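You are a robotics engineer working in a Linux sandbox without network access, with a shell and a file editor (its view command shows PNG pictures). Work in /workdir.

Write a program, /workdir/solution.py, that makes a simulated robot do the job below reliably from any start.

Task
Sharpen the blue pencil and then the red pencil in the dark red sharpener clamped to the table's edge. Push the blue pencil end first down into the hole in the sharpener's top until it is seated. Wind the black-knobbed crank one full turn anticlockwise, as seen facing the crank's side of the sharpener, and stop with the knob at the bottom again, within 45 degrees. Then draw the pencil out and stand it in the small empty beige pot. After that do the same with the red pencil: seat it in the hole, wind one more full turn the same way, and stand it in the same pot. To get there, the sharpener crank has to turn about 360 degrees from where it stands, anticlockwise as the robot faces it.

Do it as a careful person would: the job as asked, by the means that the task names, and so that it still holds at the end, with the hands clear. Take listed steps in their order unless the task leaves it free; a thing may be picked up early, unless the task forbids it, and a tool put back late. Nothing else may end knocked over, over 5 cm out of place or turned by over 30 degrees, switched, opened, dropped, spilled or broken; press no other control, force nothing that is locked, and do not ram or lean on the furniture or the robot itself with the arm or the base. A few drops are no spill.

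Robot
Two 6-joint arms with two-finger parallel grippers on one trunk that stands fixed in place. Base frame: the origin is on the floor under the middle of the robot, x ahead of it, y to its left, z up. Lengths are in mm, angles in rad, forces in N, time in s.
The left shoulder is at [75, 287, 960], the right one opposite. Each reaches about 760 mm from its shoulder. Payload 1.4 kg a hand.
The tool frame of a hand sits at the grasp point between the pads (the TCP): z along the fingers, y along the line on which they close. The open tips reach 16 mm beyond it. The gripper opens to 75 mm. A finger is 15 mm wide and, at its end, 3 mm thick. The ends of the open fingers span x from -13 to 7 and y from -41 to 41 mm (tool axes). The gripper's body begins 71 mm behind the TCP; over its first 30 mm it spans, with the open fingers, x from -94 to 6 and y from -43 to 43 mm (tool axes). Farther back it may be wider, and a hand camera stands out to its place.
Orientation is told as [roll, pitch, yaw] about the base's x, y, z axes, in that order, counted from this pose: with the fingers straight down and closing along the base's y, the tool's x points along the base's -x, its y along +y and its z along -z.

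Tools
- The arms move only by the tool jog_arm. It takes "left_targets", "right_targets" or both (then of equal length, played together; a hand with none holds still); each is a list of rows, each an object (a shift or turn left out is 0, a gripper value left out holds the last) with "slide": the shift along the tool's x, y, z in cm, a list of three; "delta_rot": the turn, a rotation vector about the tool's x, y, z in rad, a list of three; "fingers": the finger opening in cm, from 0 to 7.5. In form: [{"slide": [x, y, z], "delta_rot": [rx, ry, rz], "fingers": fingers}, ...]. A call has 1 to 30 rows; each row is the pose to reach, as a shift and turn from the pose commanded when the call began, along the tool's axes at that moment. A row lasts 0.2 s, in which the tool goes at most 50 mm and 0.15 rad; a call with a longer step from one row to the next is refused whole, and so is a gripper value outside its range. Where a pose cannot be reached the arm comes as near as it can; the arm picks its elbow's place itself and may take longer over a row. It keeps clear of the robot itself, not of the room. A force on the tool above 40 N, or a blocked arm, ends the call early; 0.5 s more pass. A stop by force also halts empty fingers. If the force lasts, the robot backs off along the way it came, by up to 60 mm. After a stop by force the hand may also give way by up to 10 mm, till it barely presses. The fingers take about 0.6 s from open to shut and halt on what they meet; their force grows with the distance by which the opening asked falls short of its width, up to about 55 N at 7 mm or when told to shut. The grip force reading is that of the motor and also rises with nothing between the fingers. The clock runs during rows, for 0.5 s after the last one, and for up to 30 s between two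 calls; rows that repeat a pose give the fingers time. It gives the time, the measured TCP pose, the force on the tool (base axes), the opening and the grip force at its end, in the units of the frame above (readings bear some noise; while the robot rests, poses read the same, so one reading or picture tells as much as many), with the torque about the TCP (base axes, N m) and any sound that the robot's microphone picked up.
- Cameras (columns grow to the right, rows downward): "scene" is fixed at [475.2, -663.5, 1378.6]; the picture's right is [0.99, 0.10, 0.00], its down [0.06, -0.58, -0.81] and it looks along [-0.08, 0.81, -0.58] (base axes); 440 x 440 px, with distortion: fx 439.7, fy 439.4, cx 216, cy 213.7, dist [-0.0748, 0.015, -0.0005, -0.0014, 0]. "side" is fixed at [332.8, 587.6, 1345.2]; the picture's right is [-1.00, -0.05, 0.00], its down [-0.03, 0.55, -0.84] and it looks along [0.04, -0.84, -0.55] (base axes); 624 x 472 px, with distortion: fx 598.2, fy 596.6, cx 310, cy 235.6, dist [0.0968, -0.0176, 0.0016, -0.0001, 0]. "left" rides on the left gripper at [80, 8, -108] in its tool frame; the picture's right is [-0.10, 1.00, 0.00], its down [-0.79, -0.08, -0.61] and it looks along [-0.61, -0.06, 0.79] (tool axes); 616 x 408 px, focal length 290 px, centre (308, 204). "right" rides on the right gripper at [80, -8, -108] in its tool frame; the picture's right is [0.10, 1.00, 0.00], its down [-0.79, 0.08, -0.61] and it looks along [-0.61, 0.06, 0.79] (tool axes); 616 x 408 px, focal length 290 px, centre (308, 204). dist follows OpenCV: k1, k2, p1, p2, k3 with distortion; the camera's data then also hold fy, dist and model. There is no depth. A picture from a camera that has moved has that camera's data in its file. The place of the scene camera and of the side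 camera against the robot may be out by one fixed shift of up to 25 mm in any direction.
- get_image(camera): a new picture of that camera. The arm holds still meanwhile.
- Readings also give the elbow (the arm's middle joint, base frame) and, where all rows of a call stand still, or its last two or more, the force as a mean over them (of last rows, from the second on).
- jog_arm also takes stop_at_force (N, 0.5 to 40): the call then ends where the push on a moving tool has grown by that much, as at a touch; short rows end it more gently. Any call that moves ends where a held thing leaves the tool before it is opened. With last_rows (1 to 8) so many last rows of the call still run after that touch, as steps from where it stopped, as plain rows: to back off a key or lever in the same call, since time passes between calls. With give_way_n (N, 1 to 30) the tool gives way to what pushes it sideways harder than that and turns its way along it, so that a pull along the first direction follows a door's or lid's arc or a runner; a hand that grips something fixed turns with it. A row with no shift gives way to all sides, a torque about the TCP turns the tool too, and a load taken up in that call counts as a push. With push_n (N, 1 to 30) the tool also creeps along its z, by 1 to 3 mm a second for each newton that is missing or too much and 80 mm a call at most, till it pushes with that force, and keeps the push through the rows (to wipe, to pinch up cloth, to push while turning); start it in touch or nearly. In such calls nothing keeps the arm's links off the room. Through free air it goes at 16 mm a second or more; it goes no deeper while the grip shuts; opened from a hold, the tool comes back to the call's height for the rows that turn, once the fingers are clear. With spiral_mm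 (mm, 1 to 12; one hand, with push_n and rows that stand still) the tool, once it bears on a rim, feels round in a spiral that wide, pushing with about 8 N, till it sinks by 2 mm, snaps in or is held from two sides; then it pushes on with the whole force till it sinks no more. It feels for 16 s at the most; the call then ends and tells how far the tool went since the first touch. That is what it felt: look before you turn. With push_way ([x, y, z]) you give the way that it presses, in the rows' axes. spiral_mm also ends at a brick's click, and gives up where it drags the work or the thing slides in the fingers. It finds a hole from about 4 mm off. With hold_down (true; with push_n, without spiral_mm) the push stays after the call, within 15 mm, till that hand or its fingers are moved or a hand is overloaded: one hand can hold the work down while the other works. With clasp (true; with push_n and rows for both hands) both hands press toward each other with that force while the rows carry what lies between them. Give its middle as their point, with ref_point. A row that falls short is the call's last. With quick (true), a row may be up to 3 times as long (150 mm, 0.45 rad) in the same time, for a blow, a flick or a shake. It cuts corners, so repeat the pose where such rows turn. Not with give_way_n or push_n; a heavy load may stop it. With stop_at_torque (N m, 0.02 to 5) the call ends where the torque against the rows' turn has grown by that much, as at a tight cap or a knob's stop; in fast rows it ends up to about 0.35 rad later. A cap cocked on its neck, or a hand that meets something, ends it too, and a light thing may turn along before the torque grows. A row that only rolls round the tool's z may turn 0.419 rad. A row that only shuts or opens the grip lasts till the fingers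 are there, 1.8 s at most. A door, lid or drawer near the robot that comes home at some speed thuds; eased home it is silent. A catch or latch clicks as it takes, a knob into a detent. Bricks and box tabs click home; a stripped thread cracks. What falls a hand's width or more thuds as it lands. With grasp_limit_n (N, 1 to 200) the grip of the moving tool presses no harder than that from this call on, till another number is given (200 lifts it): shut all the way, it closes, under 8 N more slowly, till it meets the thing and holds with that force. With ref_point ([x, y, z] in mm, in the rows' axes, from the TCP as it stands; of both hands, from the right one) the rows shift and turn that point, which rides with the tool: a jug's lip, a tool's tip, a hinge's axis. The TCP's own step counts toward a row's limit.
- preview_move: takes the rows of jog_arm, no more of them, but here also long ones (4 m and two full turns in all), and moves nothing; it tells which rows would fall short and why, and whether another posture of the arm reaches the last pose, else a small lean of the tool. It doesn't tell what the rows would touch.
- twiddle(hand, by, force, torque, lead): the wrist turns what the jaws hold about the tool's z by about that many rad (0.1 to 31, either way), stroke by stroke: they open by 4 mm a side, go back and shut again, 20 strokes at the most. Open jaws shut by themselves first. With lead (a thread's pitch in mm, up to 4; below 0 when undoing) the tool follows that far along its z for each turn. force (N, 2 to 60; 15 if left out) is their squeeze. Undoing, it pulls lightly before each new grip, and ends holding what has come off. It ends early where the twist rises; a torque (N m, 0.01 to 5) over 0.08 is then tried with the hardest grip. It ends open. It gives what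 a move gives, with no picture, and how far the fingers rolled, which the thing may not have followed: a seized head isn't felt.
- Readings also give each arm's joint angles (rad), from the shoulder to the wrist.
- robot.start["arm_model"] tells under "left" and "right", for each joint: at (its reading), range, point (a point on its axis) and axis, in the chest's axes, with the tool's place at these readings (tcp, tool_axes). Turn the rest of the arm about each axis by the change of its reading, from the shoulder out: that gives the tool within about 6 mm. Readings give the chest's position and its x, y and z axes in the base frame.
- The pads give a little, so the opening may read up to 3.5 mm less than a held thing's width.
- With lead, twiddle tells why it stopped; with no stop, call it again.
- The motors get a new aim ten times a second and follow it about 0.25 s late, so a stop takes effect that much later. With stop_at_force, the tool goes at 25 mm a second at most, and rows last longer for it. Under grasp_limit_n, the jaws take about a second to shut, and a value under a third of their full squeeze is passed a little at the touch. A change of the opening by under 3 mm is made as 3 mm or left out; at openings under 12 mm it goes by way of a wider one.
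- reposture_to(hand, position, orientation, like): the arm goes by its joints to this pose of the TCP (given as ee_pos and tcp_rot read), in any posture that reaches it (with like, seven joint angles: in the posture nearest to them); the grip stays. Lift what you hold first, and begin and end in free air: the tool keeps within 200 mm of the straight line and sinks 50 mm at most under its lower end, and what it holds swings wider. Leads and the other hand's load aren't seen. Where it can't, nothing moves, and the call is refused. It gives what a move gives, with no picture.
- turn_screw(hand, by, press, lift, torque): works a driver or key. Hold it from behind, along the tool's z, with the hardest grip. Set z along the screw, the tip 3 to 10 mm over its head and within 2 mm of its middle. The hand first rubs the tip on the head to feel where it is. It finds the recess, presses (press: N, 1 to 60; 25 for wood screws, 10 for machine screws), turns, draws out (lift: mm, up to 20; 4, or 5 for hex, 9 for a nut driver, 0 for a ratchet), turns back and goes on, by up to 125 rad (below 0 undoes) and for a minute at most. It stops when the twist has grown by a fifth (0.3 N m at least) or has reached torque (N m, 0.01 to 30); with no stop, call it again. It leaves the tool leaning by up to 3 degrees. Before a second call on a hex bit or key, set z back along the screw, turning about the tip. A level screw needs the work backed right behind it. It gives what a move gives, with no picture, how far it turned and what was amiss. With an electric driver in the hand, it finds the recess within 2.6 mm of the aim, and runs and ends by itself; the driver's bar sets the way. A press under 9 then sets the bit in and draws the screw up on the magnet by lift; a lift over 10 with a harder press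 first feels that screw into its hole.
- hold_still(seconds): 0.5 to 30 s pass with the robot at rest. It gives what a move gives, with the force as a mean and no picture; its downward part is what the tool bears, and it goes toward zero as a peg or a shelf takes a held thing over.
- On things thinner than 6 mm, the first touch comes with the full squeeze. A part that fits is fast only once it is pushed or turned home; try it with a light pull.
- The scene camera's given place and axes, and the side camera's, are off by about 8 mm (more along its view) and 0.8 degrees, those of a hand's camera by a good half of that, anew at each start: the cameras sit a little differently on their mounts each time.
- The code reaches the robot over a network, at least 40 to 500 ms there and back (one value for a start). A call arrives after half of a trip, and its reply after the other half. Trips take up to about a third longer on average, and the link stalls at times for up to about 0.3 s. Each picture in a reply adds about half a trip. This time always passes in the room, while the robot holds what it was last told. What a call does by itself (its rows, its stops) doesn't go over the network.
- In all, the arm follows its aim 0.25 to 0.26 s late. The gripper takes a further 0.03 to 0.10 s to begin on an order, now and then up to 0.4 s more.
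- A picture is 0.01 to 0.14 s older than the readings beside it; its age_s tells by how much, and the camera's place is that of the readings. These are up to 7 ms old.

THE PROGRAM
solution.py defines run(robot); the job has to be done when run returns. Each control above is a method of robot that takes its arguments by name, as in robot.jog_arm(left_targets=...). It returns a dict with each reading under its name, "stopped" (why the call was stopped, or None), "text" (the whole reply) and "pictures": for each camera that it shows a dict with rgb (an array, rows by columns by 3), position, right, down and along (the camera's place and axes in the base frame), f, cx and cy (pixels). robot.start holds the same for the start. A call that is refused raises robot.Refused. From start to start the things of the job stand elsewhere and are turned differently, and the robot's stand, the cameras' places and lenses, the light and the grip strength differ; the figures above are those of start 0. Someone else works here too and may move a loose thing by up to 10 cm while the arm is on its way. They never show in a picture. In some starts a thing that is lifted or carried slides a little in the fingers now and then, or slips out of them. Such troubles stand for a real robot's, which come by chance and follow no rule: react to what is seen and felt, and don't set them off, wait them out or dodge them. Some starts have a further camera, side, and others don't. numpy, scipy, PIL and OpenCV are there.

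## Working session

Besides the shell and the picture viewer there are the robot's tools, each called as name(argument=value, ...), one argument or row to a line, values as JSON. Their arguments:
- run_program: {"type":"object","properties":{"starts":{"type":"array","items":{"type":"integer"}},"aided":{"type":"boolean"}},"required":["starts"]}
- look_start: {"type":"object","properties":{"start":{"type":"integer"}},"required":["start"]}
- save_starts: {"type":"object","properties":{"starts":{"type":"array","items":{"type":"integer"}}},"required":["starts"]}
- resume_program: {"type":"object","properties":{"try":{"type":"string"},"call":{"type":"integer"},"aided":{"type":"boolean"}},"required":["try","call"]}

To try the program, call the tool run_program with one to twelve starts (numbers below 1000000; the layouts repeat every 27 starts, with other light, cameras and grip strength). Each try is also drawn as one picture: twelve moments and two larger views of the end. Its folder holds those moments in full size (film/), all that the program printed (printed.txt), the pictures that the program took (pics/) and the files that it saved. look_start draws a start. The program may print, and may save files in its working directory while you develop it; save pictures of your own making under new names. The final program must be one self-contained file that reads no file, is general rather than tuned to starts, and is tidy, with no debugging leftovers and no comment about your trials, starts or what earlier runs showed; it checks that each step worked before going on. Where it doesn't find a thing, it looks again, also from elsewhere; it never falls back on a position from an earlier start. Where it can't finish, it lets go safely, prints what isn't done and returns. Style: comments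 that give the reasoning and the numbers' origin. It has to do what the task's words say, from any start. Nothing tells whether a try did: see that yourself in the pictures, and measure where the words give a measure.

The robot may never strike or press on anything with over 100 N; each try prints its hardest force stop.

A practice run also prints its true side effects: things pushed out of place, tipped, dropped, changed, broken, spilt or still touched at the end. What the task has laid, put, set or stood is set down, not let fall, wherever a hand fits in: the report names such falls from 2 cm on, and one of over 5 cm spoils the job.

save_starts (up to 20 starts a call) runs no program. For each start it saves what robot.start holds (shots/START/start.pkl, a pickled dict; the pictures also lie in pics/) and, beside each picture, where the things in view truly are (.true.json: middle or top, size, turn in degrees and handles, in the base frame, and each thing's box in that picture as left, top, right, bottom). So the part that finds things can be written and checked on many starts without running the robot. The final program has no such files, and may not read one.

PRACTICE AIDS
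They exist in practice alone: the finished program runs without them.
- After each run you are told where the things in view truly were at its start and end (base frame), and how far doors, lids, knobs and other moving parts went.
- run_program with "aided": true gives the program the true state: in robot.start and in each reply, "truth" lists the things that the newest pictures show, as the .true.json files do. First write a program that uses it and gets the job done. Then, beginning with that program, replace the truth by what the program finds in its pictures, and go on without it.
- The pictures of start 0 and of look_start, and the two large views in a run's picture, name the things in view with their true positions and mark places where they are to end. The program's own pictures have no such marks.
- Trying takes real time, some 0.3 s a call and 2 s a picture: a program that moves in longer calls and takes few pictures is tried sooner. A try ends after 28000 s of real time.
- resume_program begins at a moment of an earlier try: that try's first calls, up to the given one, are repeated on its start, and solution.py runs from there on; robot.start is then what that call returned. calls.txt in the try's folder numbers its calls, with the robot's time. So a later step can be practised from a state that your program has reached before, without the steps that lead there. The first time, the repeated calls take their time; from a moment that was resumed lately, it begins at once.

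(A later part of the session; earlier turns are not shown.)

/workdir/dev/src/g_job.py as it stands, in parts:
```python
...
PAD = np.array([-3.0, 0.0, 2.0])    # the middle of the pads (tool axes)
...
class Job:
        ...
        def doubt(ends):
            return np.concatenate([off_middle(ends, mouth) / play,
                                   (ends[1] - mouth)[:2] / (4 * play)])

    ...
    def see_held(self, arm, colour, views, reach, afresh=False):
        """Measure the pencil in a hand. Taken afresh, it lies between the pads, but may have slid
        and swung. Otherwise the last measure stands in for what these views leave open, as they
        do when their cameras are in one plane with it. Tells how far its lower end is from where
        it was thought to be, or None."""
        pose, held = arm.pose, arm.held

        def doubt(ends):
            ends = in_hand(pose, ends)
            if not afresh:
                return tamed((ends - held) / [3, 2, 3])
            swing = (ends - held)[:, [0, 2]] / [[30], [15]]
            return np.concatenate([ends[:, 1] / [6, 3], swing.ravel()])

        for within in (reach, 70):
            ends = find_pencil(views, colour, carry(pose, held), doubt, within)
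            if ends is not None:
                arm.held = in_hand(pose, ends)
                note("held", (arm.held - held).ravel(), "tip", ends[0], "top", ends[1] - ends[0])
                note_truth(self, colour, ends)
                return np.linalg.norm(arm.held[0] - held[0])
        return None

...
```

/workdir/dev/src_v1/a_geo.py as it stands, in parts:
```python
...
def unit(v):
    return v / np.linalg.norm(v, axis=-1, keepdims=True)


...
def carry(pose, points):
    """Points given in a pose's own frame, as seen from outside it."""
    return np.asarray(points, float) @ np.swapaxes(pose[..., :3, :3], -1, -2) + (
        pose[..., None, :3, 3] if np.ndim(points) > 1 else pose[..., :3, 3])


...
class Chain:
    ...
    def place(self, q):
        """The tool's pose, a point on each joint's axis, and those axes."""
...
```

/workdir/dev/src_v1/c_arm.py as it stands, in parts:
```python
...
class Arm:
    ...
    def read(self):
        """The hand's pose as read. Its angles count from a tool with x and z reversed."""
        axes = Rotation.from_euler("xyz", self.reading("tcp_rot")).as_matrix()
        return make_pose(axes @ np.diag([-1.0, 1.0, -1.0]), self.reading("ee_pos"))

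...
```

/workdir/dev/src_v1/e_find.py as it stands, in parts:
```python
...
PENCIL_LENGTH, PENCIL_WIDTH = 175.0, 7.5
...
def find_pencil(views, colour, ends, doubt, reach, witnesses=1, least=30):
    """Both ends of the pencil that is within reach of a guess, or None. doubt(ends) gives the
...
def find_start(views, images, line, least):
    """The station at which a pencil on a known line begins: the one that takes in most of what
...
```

View /workdir/dev/v.png

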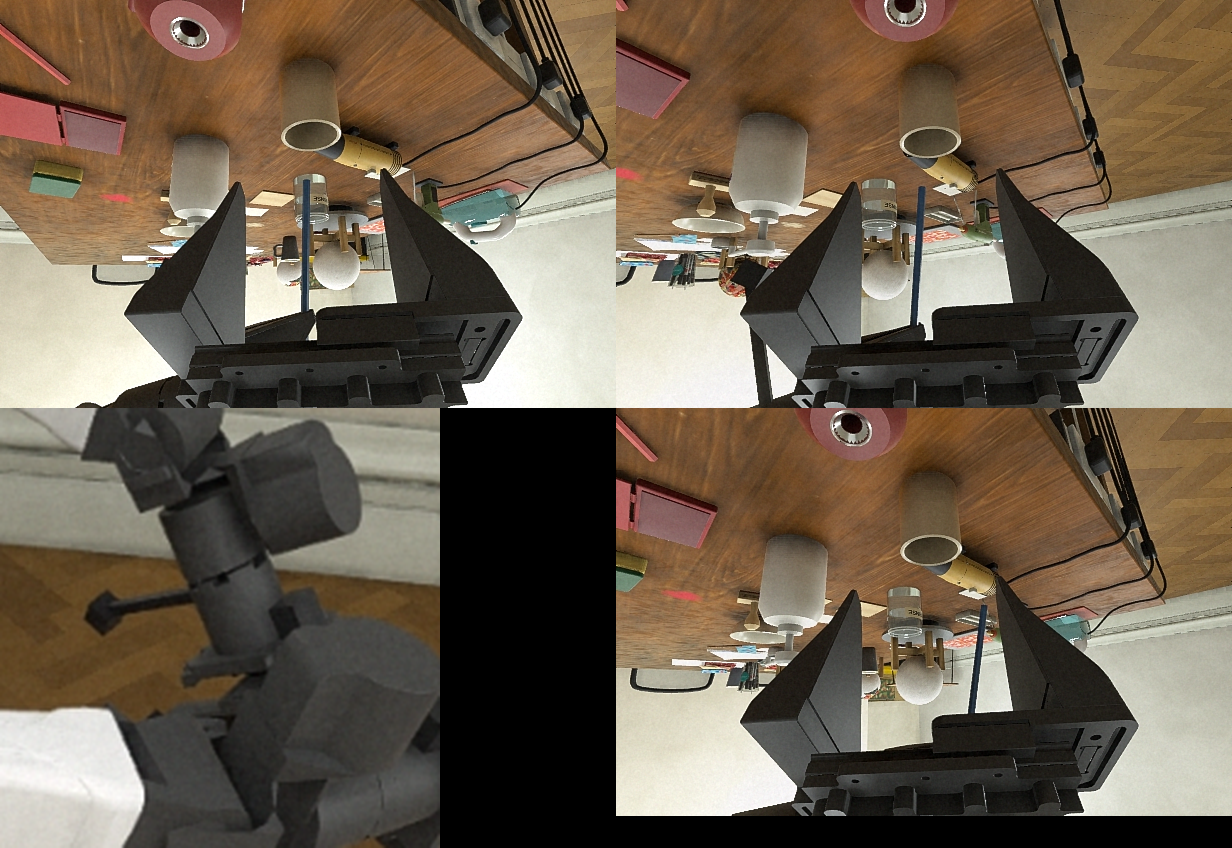

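```bash
cd /workdir/runs; for s in 1111 1105; do echo == $s; grep -E "leave|held|est-truth|down (4|0|-3|-6) |release|standing|pot \[" 030_start$s/notes.txt | awk '/leave/{p=($0 ~ /75[0-9]\.[0-9]\]/)} p' | cut -c1-150; done; cd ../dev; grep -n "def find_pencil" -A 42 src/e_find.py
```

```text
== 1111
132 leave 0.91 [[664.5 -131.5 752.7] [-0.1 0.1 1.0] -50.0]
138 held [5.1 -0.8 -1.6 4.4 -1.2 1.1] tip [665.7 -127.8 873.4] top [-18.0 15.6 173.4]
138    est-truth [1.9 1.4 -1.5] tilt 172 z [878.0 1052.0]
138 pot [0.0 0.0 0.0]
147 pot [0.0 0.0 0.0]
147 held [0.3 0.2 0.9 0.2 0.3 1.3] tip [665.0 -132.7 789.2] top [-17.0 16.3 173.4]
147    est-truth [1.7 0.9 -1.8] tilt 172 z [794.0 969.0]
150    down 4 [0.2 -0.1 -1.3] lag 11.2 [0.8 -0.5 1.8] 6.0
151    down 0 [-1.0 0.2 -0.3] lag 10.8 [1.3 -1.2 1.5] 6.0
152    down -3 [-1.1 0.6 1.2] lag 12.0 [-6.9 3.3 3.1] 6.0
153    down -6 [0.3 -1.6 4.0] lag 15.8 [-1.9 1.7 3.8] 6.0
154 release
159 standing [-7.4 9.1 -72.0] [-16.6 17.3] [-29.6 28.8 100.5]
159    est-truth [3.4 2.6 1.2] tilt 169 z [756.0 929.0]
165 pot [0.0 0.0 0.0]
169 pot [0.0 0.0 0.0]
287 leave 0.25 [[686.7 -140.7 752.7] [0.1 0.0 1.0] 50.0]
294 held [5.0 3.4 -1.3 5.4 1.6 -2.6] tip [683.3 -141.1 873.7] top [23.1 -1.7 173.5]
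294    est-truth [3.1 0.5 -2.2] tilt 7 z [878.0 1053.0]
294 pot [0.8 0.0 -0.8]
303 held [0.9 -1.3 -1.3 0.4 1.3 0.3] tip [682.4 -142.8 773.0] top [28.9 2.8 172.6]
303    est-truth [-0.9 -0.0 -1.3] tilt 9 z [777.0 952.0]
306    down 4 [1.4 0.0 6.2] lag 11.1 [-3.5 0.0 3.0] 5.9
307    down 0 [0.2 0.9 -2.3] lag 8.8 [8.2 0.2 1.3] 5.9
308    down -3 [-0.1 0.3 -0.1] lag 8.7 [-5.7 -0.9 1.7] 5.9
309    down -6 [1.1 0.4 3.0] lag 11.7 [1.5 0.0 3.0] 5.9
310 release
315 standing [13.6 3.8 -73.0] [17.1 -17.3] [21.6 -44.7 94.9]
315    est-truth [1.3 1.2 -0.8] tilt 17 z [756.0 926.0]
321 pot [0.8 0.0 0.0]
321 standing [-18.4 -20.2 -73.1] [8.8 21.8] [35.3 62.8 71.2]
321    est-truth [-0.1 0.0 -1.7] tilt 146 z [755.0 905.0]
321 found see_in_pot [656.9 -160.9 752.7 710.6 -77.9 897.1]
326 pot [0.0 0.0 0.0]
330 pot [0.0 0.0 0.0]
330 standing [9.1 25.7 -69.0] [-0.2 -20.9] [-10.4 -71.6 75.2]
330    est-truth [-0.2 2.7 1.3] tilt 33 z [756.0 907.0]
330 found see_in_pot [684.4 -115.0 756.8 664.9 -212.3 901.0]
== 1105
134 leave 1.00 [[643.7 -67.9 753.9] [0.1 -0.1 1.0] 40.0]
141 held [0.9 0.6 3.4 2.3 -0.1 1.1] tip [644.1 -64.1 874.4] top [14.0 -18.9 173.4]
141    est-truth [-1.9 -0.7 0.1] tilt 172 z [876.0 1050.0]
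141 pot [0.0 0.8 0.0]
150 pot [0.0 0.0 0.0]
150 held [0.9 0.0 -0.5 0.5 0.3 0.2] tip [645.1 -67.7 789.7] top [17.3 -17.5 173.3]
150    est-truth [-2.3 -0.6 0.3] tilt 172 z [791.0 966.0]
153    down 4 [-0.1 -0.6 0.3] lag 9.2 [-5.8 -1.5 1.1] 6.4
154    down 0 [0.2 0.4 1.5] lag 10.7 [-0.6 -0.9 1.3] 6.4
155    down -3 [1.2 0.7 3.1] lag 13.8 [0.0 -0.5 2.8] 6.4
156 release
161 standing [10.7 -9.4 -75.0] [18.3 -17.4] [28.2 -28.0 98.2]
161    est-truth [-1.0 -1.8 -1.6] tilt 172 z [756.0 930.0]
166 pot [0.0 -0.8 0.0]
170 pot [0.0 0.0 0.0]
283 leave 1.00 [[634.5 -45.7 753.9] [0.0 0.1 1.0] -50.0]
290 held [3.7 -0.4 2.7 3.7 -0.6 2.6] tip [632.7 -47.8 872.8] top [-0.9 24.2 173.3]
290    est-truth [-0.8 -0.9 -1.6] tilt 8 z [875.0 1050.0]
290 pot [0.0 0.0 0.0]
299 pot [0.0 0.0 0.0]
299 held [1.3 1.3 -1.3 0.9 1.5 -0.7] tip [634.7 -45.1 787.8] top [-1.2 24.5 173.3]
299    est-truth [-0.9 -1.0 -0.7] tilt 8 z [789.0 964.0]
302    down 4 [-1.0 1.7 -2.3] lag 7.6 [-1.8 2.8 1.7] 5.8
303    down 0 [-1.9 1.2 -1.3] lag 6.4 [-2.9 1.6 0.6] 5.8
304    down -3 [-1.8 0.6 1.5] lag 7.9 [-7.7 4.3 1.2] 5.8
305    down -6 [1.7 -1.1 4.4] lag 12.2 [-4.9 1.7 2.4] 5.8
306 release
311 standing [7.2 -25.5 -72.2] [-3.5 23.8] [-14.0 72.4 71.2]
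311    est-truth [0.1 -1.4 -1.7] tilt 34 z [756.0 906.0]
317 pot [0.0 0.0 0.0]
317 standing [10.6 -7.5 -75.0] [18.0 -15.6] [27.8 -26.3 98.1]
317    est-truth [-2.3 -0.8 -1.6] tilt 172 z [756.0 930.0]
317 found see_in_pot [645.1 -66.2 752.9 662.3 -85.0 926.0]
322 pot [0.0 0.0 0.0]
322 standing [5.7 -25.9 -70.9] [-4.6 22.5] [-15.2 72.0 72.6]
322    est-truth [-1.2 -1.8 -0.4] tilt 34 z [756.0 906.0]
322 found see_in_pot [640.2 -84.6 756.9 619.3 13.3 900.5]
174:def find_pencil(views, colour, ends, doubt, reach, witnesses=1, least=30):
175-    """Both ends of the pencil that is within reach of a guess, or None. doubt(ends) gives the
176-    residuals of what else is known of its place. So many witnesses among the views must agree
177-    on it and show at least that much of its length."""
178-    images = [tint(view, colour) for view in views]
179-    traces = {i: trace(view, images[i], ends, reach) for i, view in enumerate(views)}
180-    traces = {i: points for i, points in traces.items() if points is not None}
181-    way = unit(ends[1] - ends[0])
182-    across = np.linalg.svd(way[None])[2][1:]
183-
184-    def misses(line, i):
185-        rays = traces[i] - views[i].eye
186-        # Half a millimetre for the view's pose, and as much as 0.4 pixels cover.
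187-        spread = 0.5 + 0.4 * np.linalg.norm(rays, axis=1) / views[i].focal[0]
188-        return unit(np.cross(rays, line[1] - line[0])) @ (line[0] - views[i].eye) / spread
189-
190-    def residuals(x):
191-        line = ends + x.reshape(2, 2) @ across
192-        return np.concatenate([doubt(line)] + [tamed(misses(line, i)) for i in traces])
193-
194-    while traces:
195-        line = ends + least_squares(residuals, np.zeros(4)).x.reshape(2, 2) @ across
196-        worst = max(traces, key=lambda i: np.abs(misses(line, i)).max())
197-        if np.abs(misses(line, worst)).max() < 4:
198-            break
199-        del traces[worst]
200-    if len(traces) < witnesses:
201-        return None
202-    start = find_start([views[i] for i in traces], [images[i] for i in traces], line, least)
203-    note("   pencil", colour, start, {views[i].name + str(i): misses(line, i) for i in traces})
204-    if start is None:
205-        return None
206-    return line[0] + np.outer([start, start + PENCIL_LENGTH], unit(line[1] - line[0]))
207-
208-
209-def find_start(views, images, line, least):
210-    """The station at which a pencil on a known line begins: the one that takes in most of what
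211-    shows. Where hidden ends leave a choice, it is the nearest to the guess."""
212-    sharpness = [view.focal[0] / np.linalg.norm(line[0] - view.eye) for view in views]
213-    shown, bare = np.zeros((2, len(ALONG)), bool)
214-    for view, image, sharp in zip(views, images, sharpness):
215-        crest = ridge(strip(view, image, line, 2)[0], 0.5)[:, 24:-24].max(1)
216-        if sharp > 0.7 * max(sharpness) and crest.max() > 0.02:     # blur draws a pencil out
```

View /workdir/runs/030_start1111/film.png

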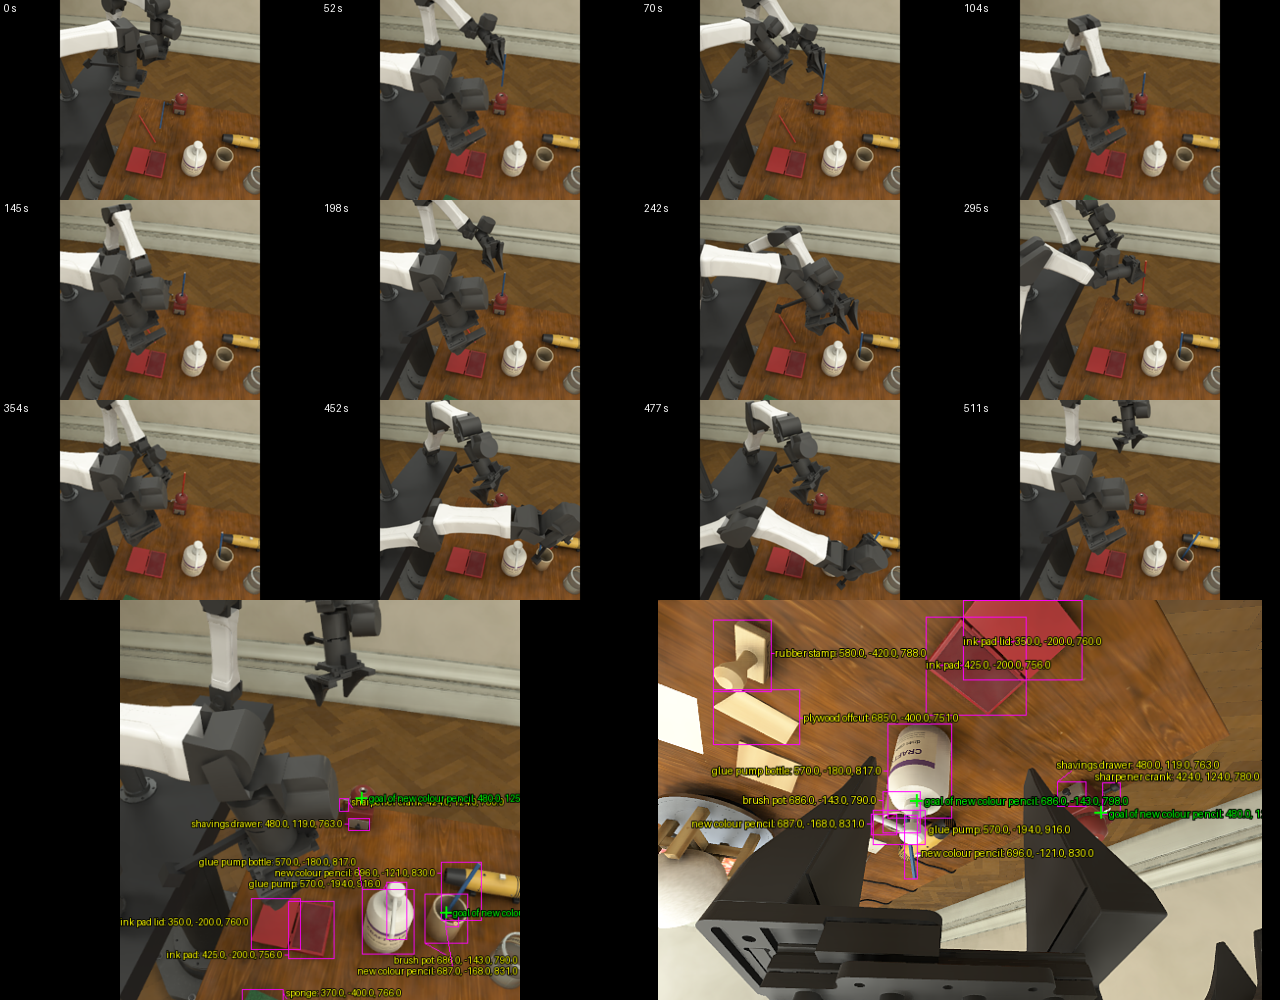

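```bash
cd /workdir/dev; python3 - <<'E'
p='src/e_find.py'; s=open(p).read()
s=s.replace('''def find_pencil(views, colour, ends, doubt, reach, witnesses=1, least=30):
    """Both ends of the pencil that is within reach of a guess, or None. doubt(ends) gives the
    residuals of what else is known of its place. So many witnesses among the views must agree
    on it and show at least that much of its length."""
''','''def find_pencil(views, colour, ends, doubt, reach, witnesses=1, least=30, pivot=0.0):
    """Both ends of the pencil that is within reach of a guess, or None. doubt(ends) gives the
    residuals of what else is known of its place; if it has swung, then about the station pivot.
    So many witnesses among the views must agree on it and show at least that much of its length."""
''')
s=s.replace('''        return None
    start = find_start([views[i]''','''        return None
    way = unit(line[1] - line[0])
    line = (line[0] + (line[1] - line[0]) * pivot / PENCIL_LENGTH
            + np.outer([-pivot, PENCIL_LENGTH - pivot], way))
    start = find_start([views[i]''')
s=s.replace('''    if start is None:
        return None
    return line[0] + np.outer([start, start + PENCIL_LENGTH], unit(line[1] - line[0]))
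''','''    return None if start is None else line + start * way
''')
open(p,'w').write(s)
p='src/g_job.py'; s=open(p).read()
s=s.replace('''        for within in (reach, 70):
            ends = find_pencil(views, colour, carry(pose, held), doubt, within)
''','''        gripped = (PAD - held[0]) @ unit(held[1] - held[0])
        for within in (reach, 70):
            ends = find_pencil(views, colour, carry(pose, held), doubt, within, pivot=gripped)
''')
open(p,'w').write(s)
E
diff src_v1/e_find.py src/e_find.py; diff src_v1/g_job.py src/g_job.py | tail -24; cat > src/y_faults.py <<'E'


FAULTS_HERE = {n: {"noside": True} for n in range(1000, 1200)}
E
./mk.sh && echo built
```

```text
174c174
< def find_pencil(views, colour, ends, doubt, reach, witnesses=1, least=30):
---
> def find_pencil(views, colour, ends, doubt, reach, witnesses=1, least=30, pivot=0.0):
176,177c176,177
<     residuals of what else is known of its place. So many witnesses among the views must agree
<     on it and show at least that much of its length."""
---
>     residuals of what else is known of its place; if it has swung, then about the station pivot.
>     So many witnesses among the views must agree on it and show at least that much of its length."""
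201a202,204
>     way = unit(line[1] - line[0])
>     line = (line[0] + (line[1] - line[0]) * pivot / PENCIL_LENGTH
>             + np.outer([-pivot, PENCIL_LENGTH - pivot], way))
204,206c207
<     if start is None:
<         return None
<     return line[0] + np.outer([start, start + PENCIL_LENGTH], unit(line[1] - line[0]))
---
>     return None if start is None else line + start * way
>         and swung. Otherwise the last measure stands in for what these views leave open, as they
>         do when their cameras are in one plane with it. Tells how far its lower end is from where
>         it was thought to be, or None."""
169a172,173
>             if not afresh:
>                 return tamed((ends - held) / [3, 2, 3])
172a177
>         gripped = (PAD - held[0]) @ unit(held[1] - held[0])
174c179
<             ends = find_pencil(views, colour, carry(pose, held), doubt, within)
---
>             ends = find_pencil(views, colour, carry(pose, held), doubt, within, pivot=gripped)
422c427
<                 slid = self.see_held(arm, colour, every, 30)
---
>                 slid = self.see_held(arm, colour, every, 30, afresh=True)
447c452
<         for rises in ((26, 20), (15, 11)):
---
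>         for rises in ((26, 20), (15, 11), (7, 3)):
452c457
<         self.lower(arm, hole, (7, 3, -1, -6, -14, -22), 1)
---
>         self.lower(arm, hole, (-1, -6, -14, -22), 1)
built
```

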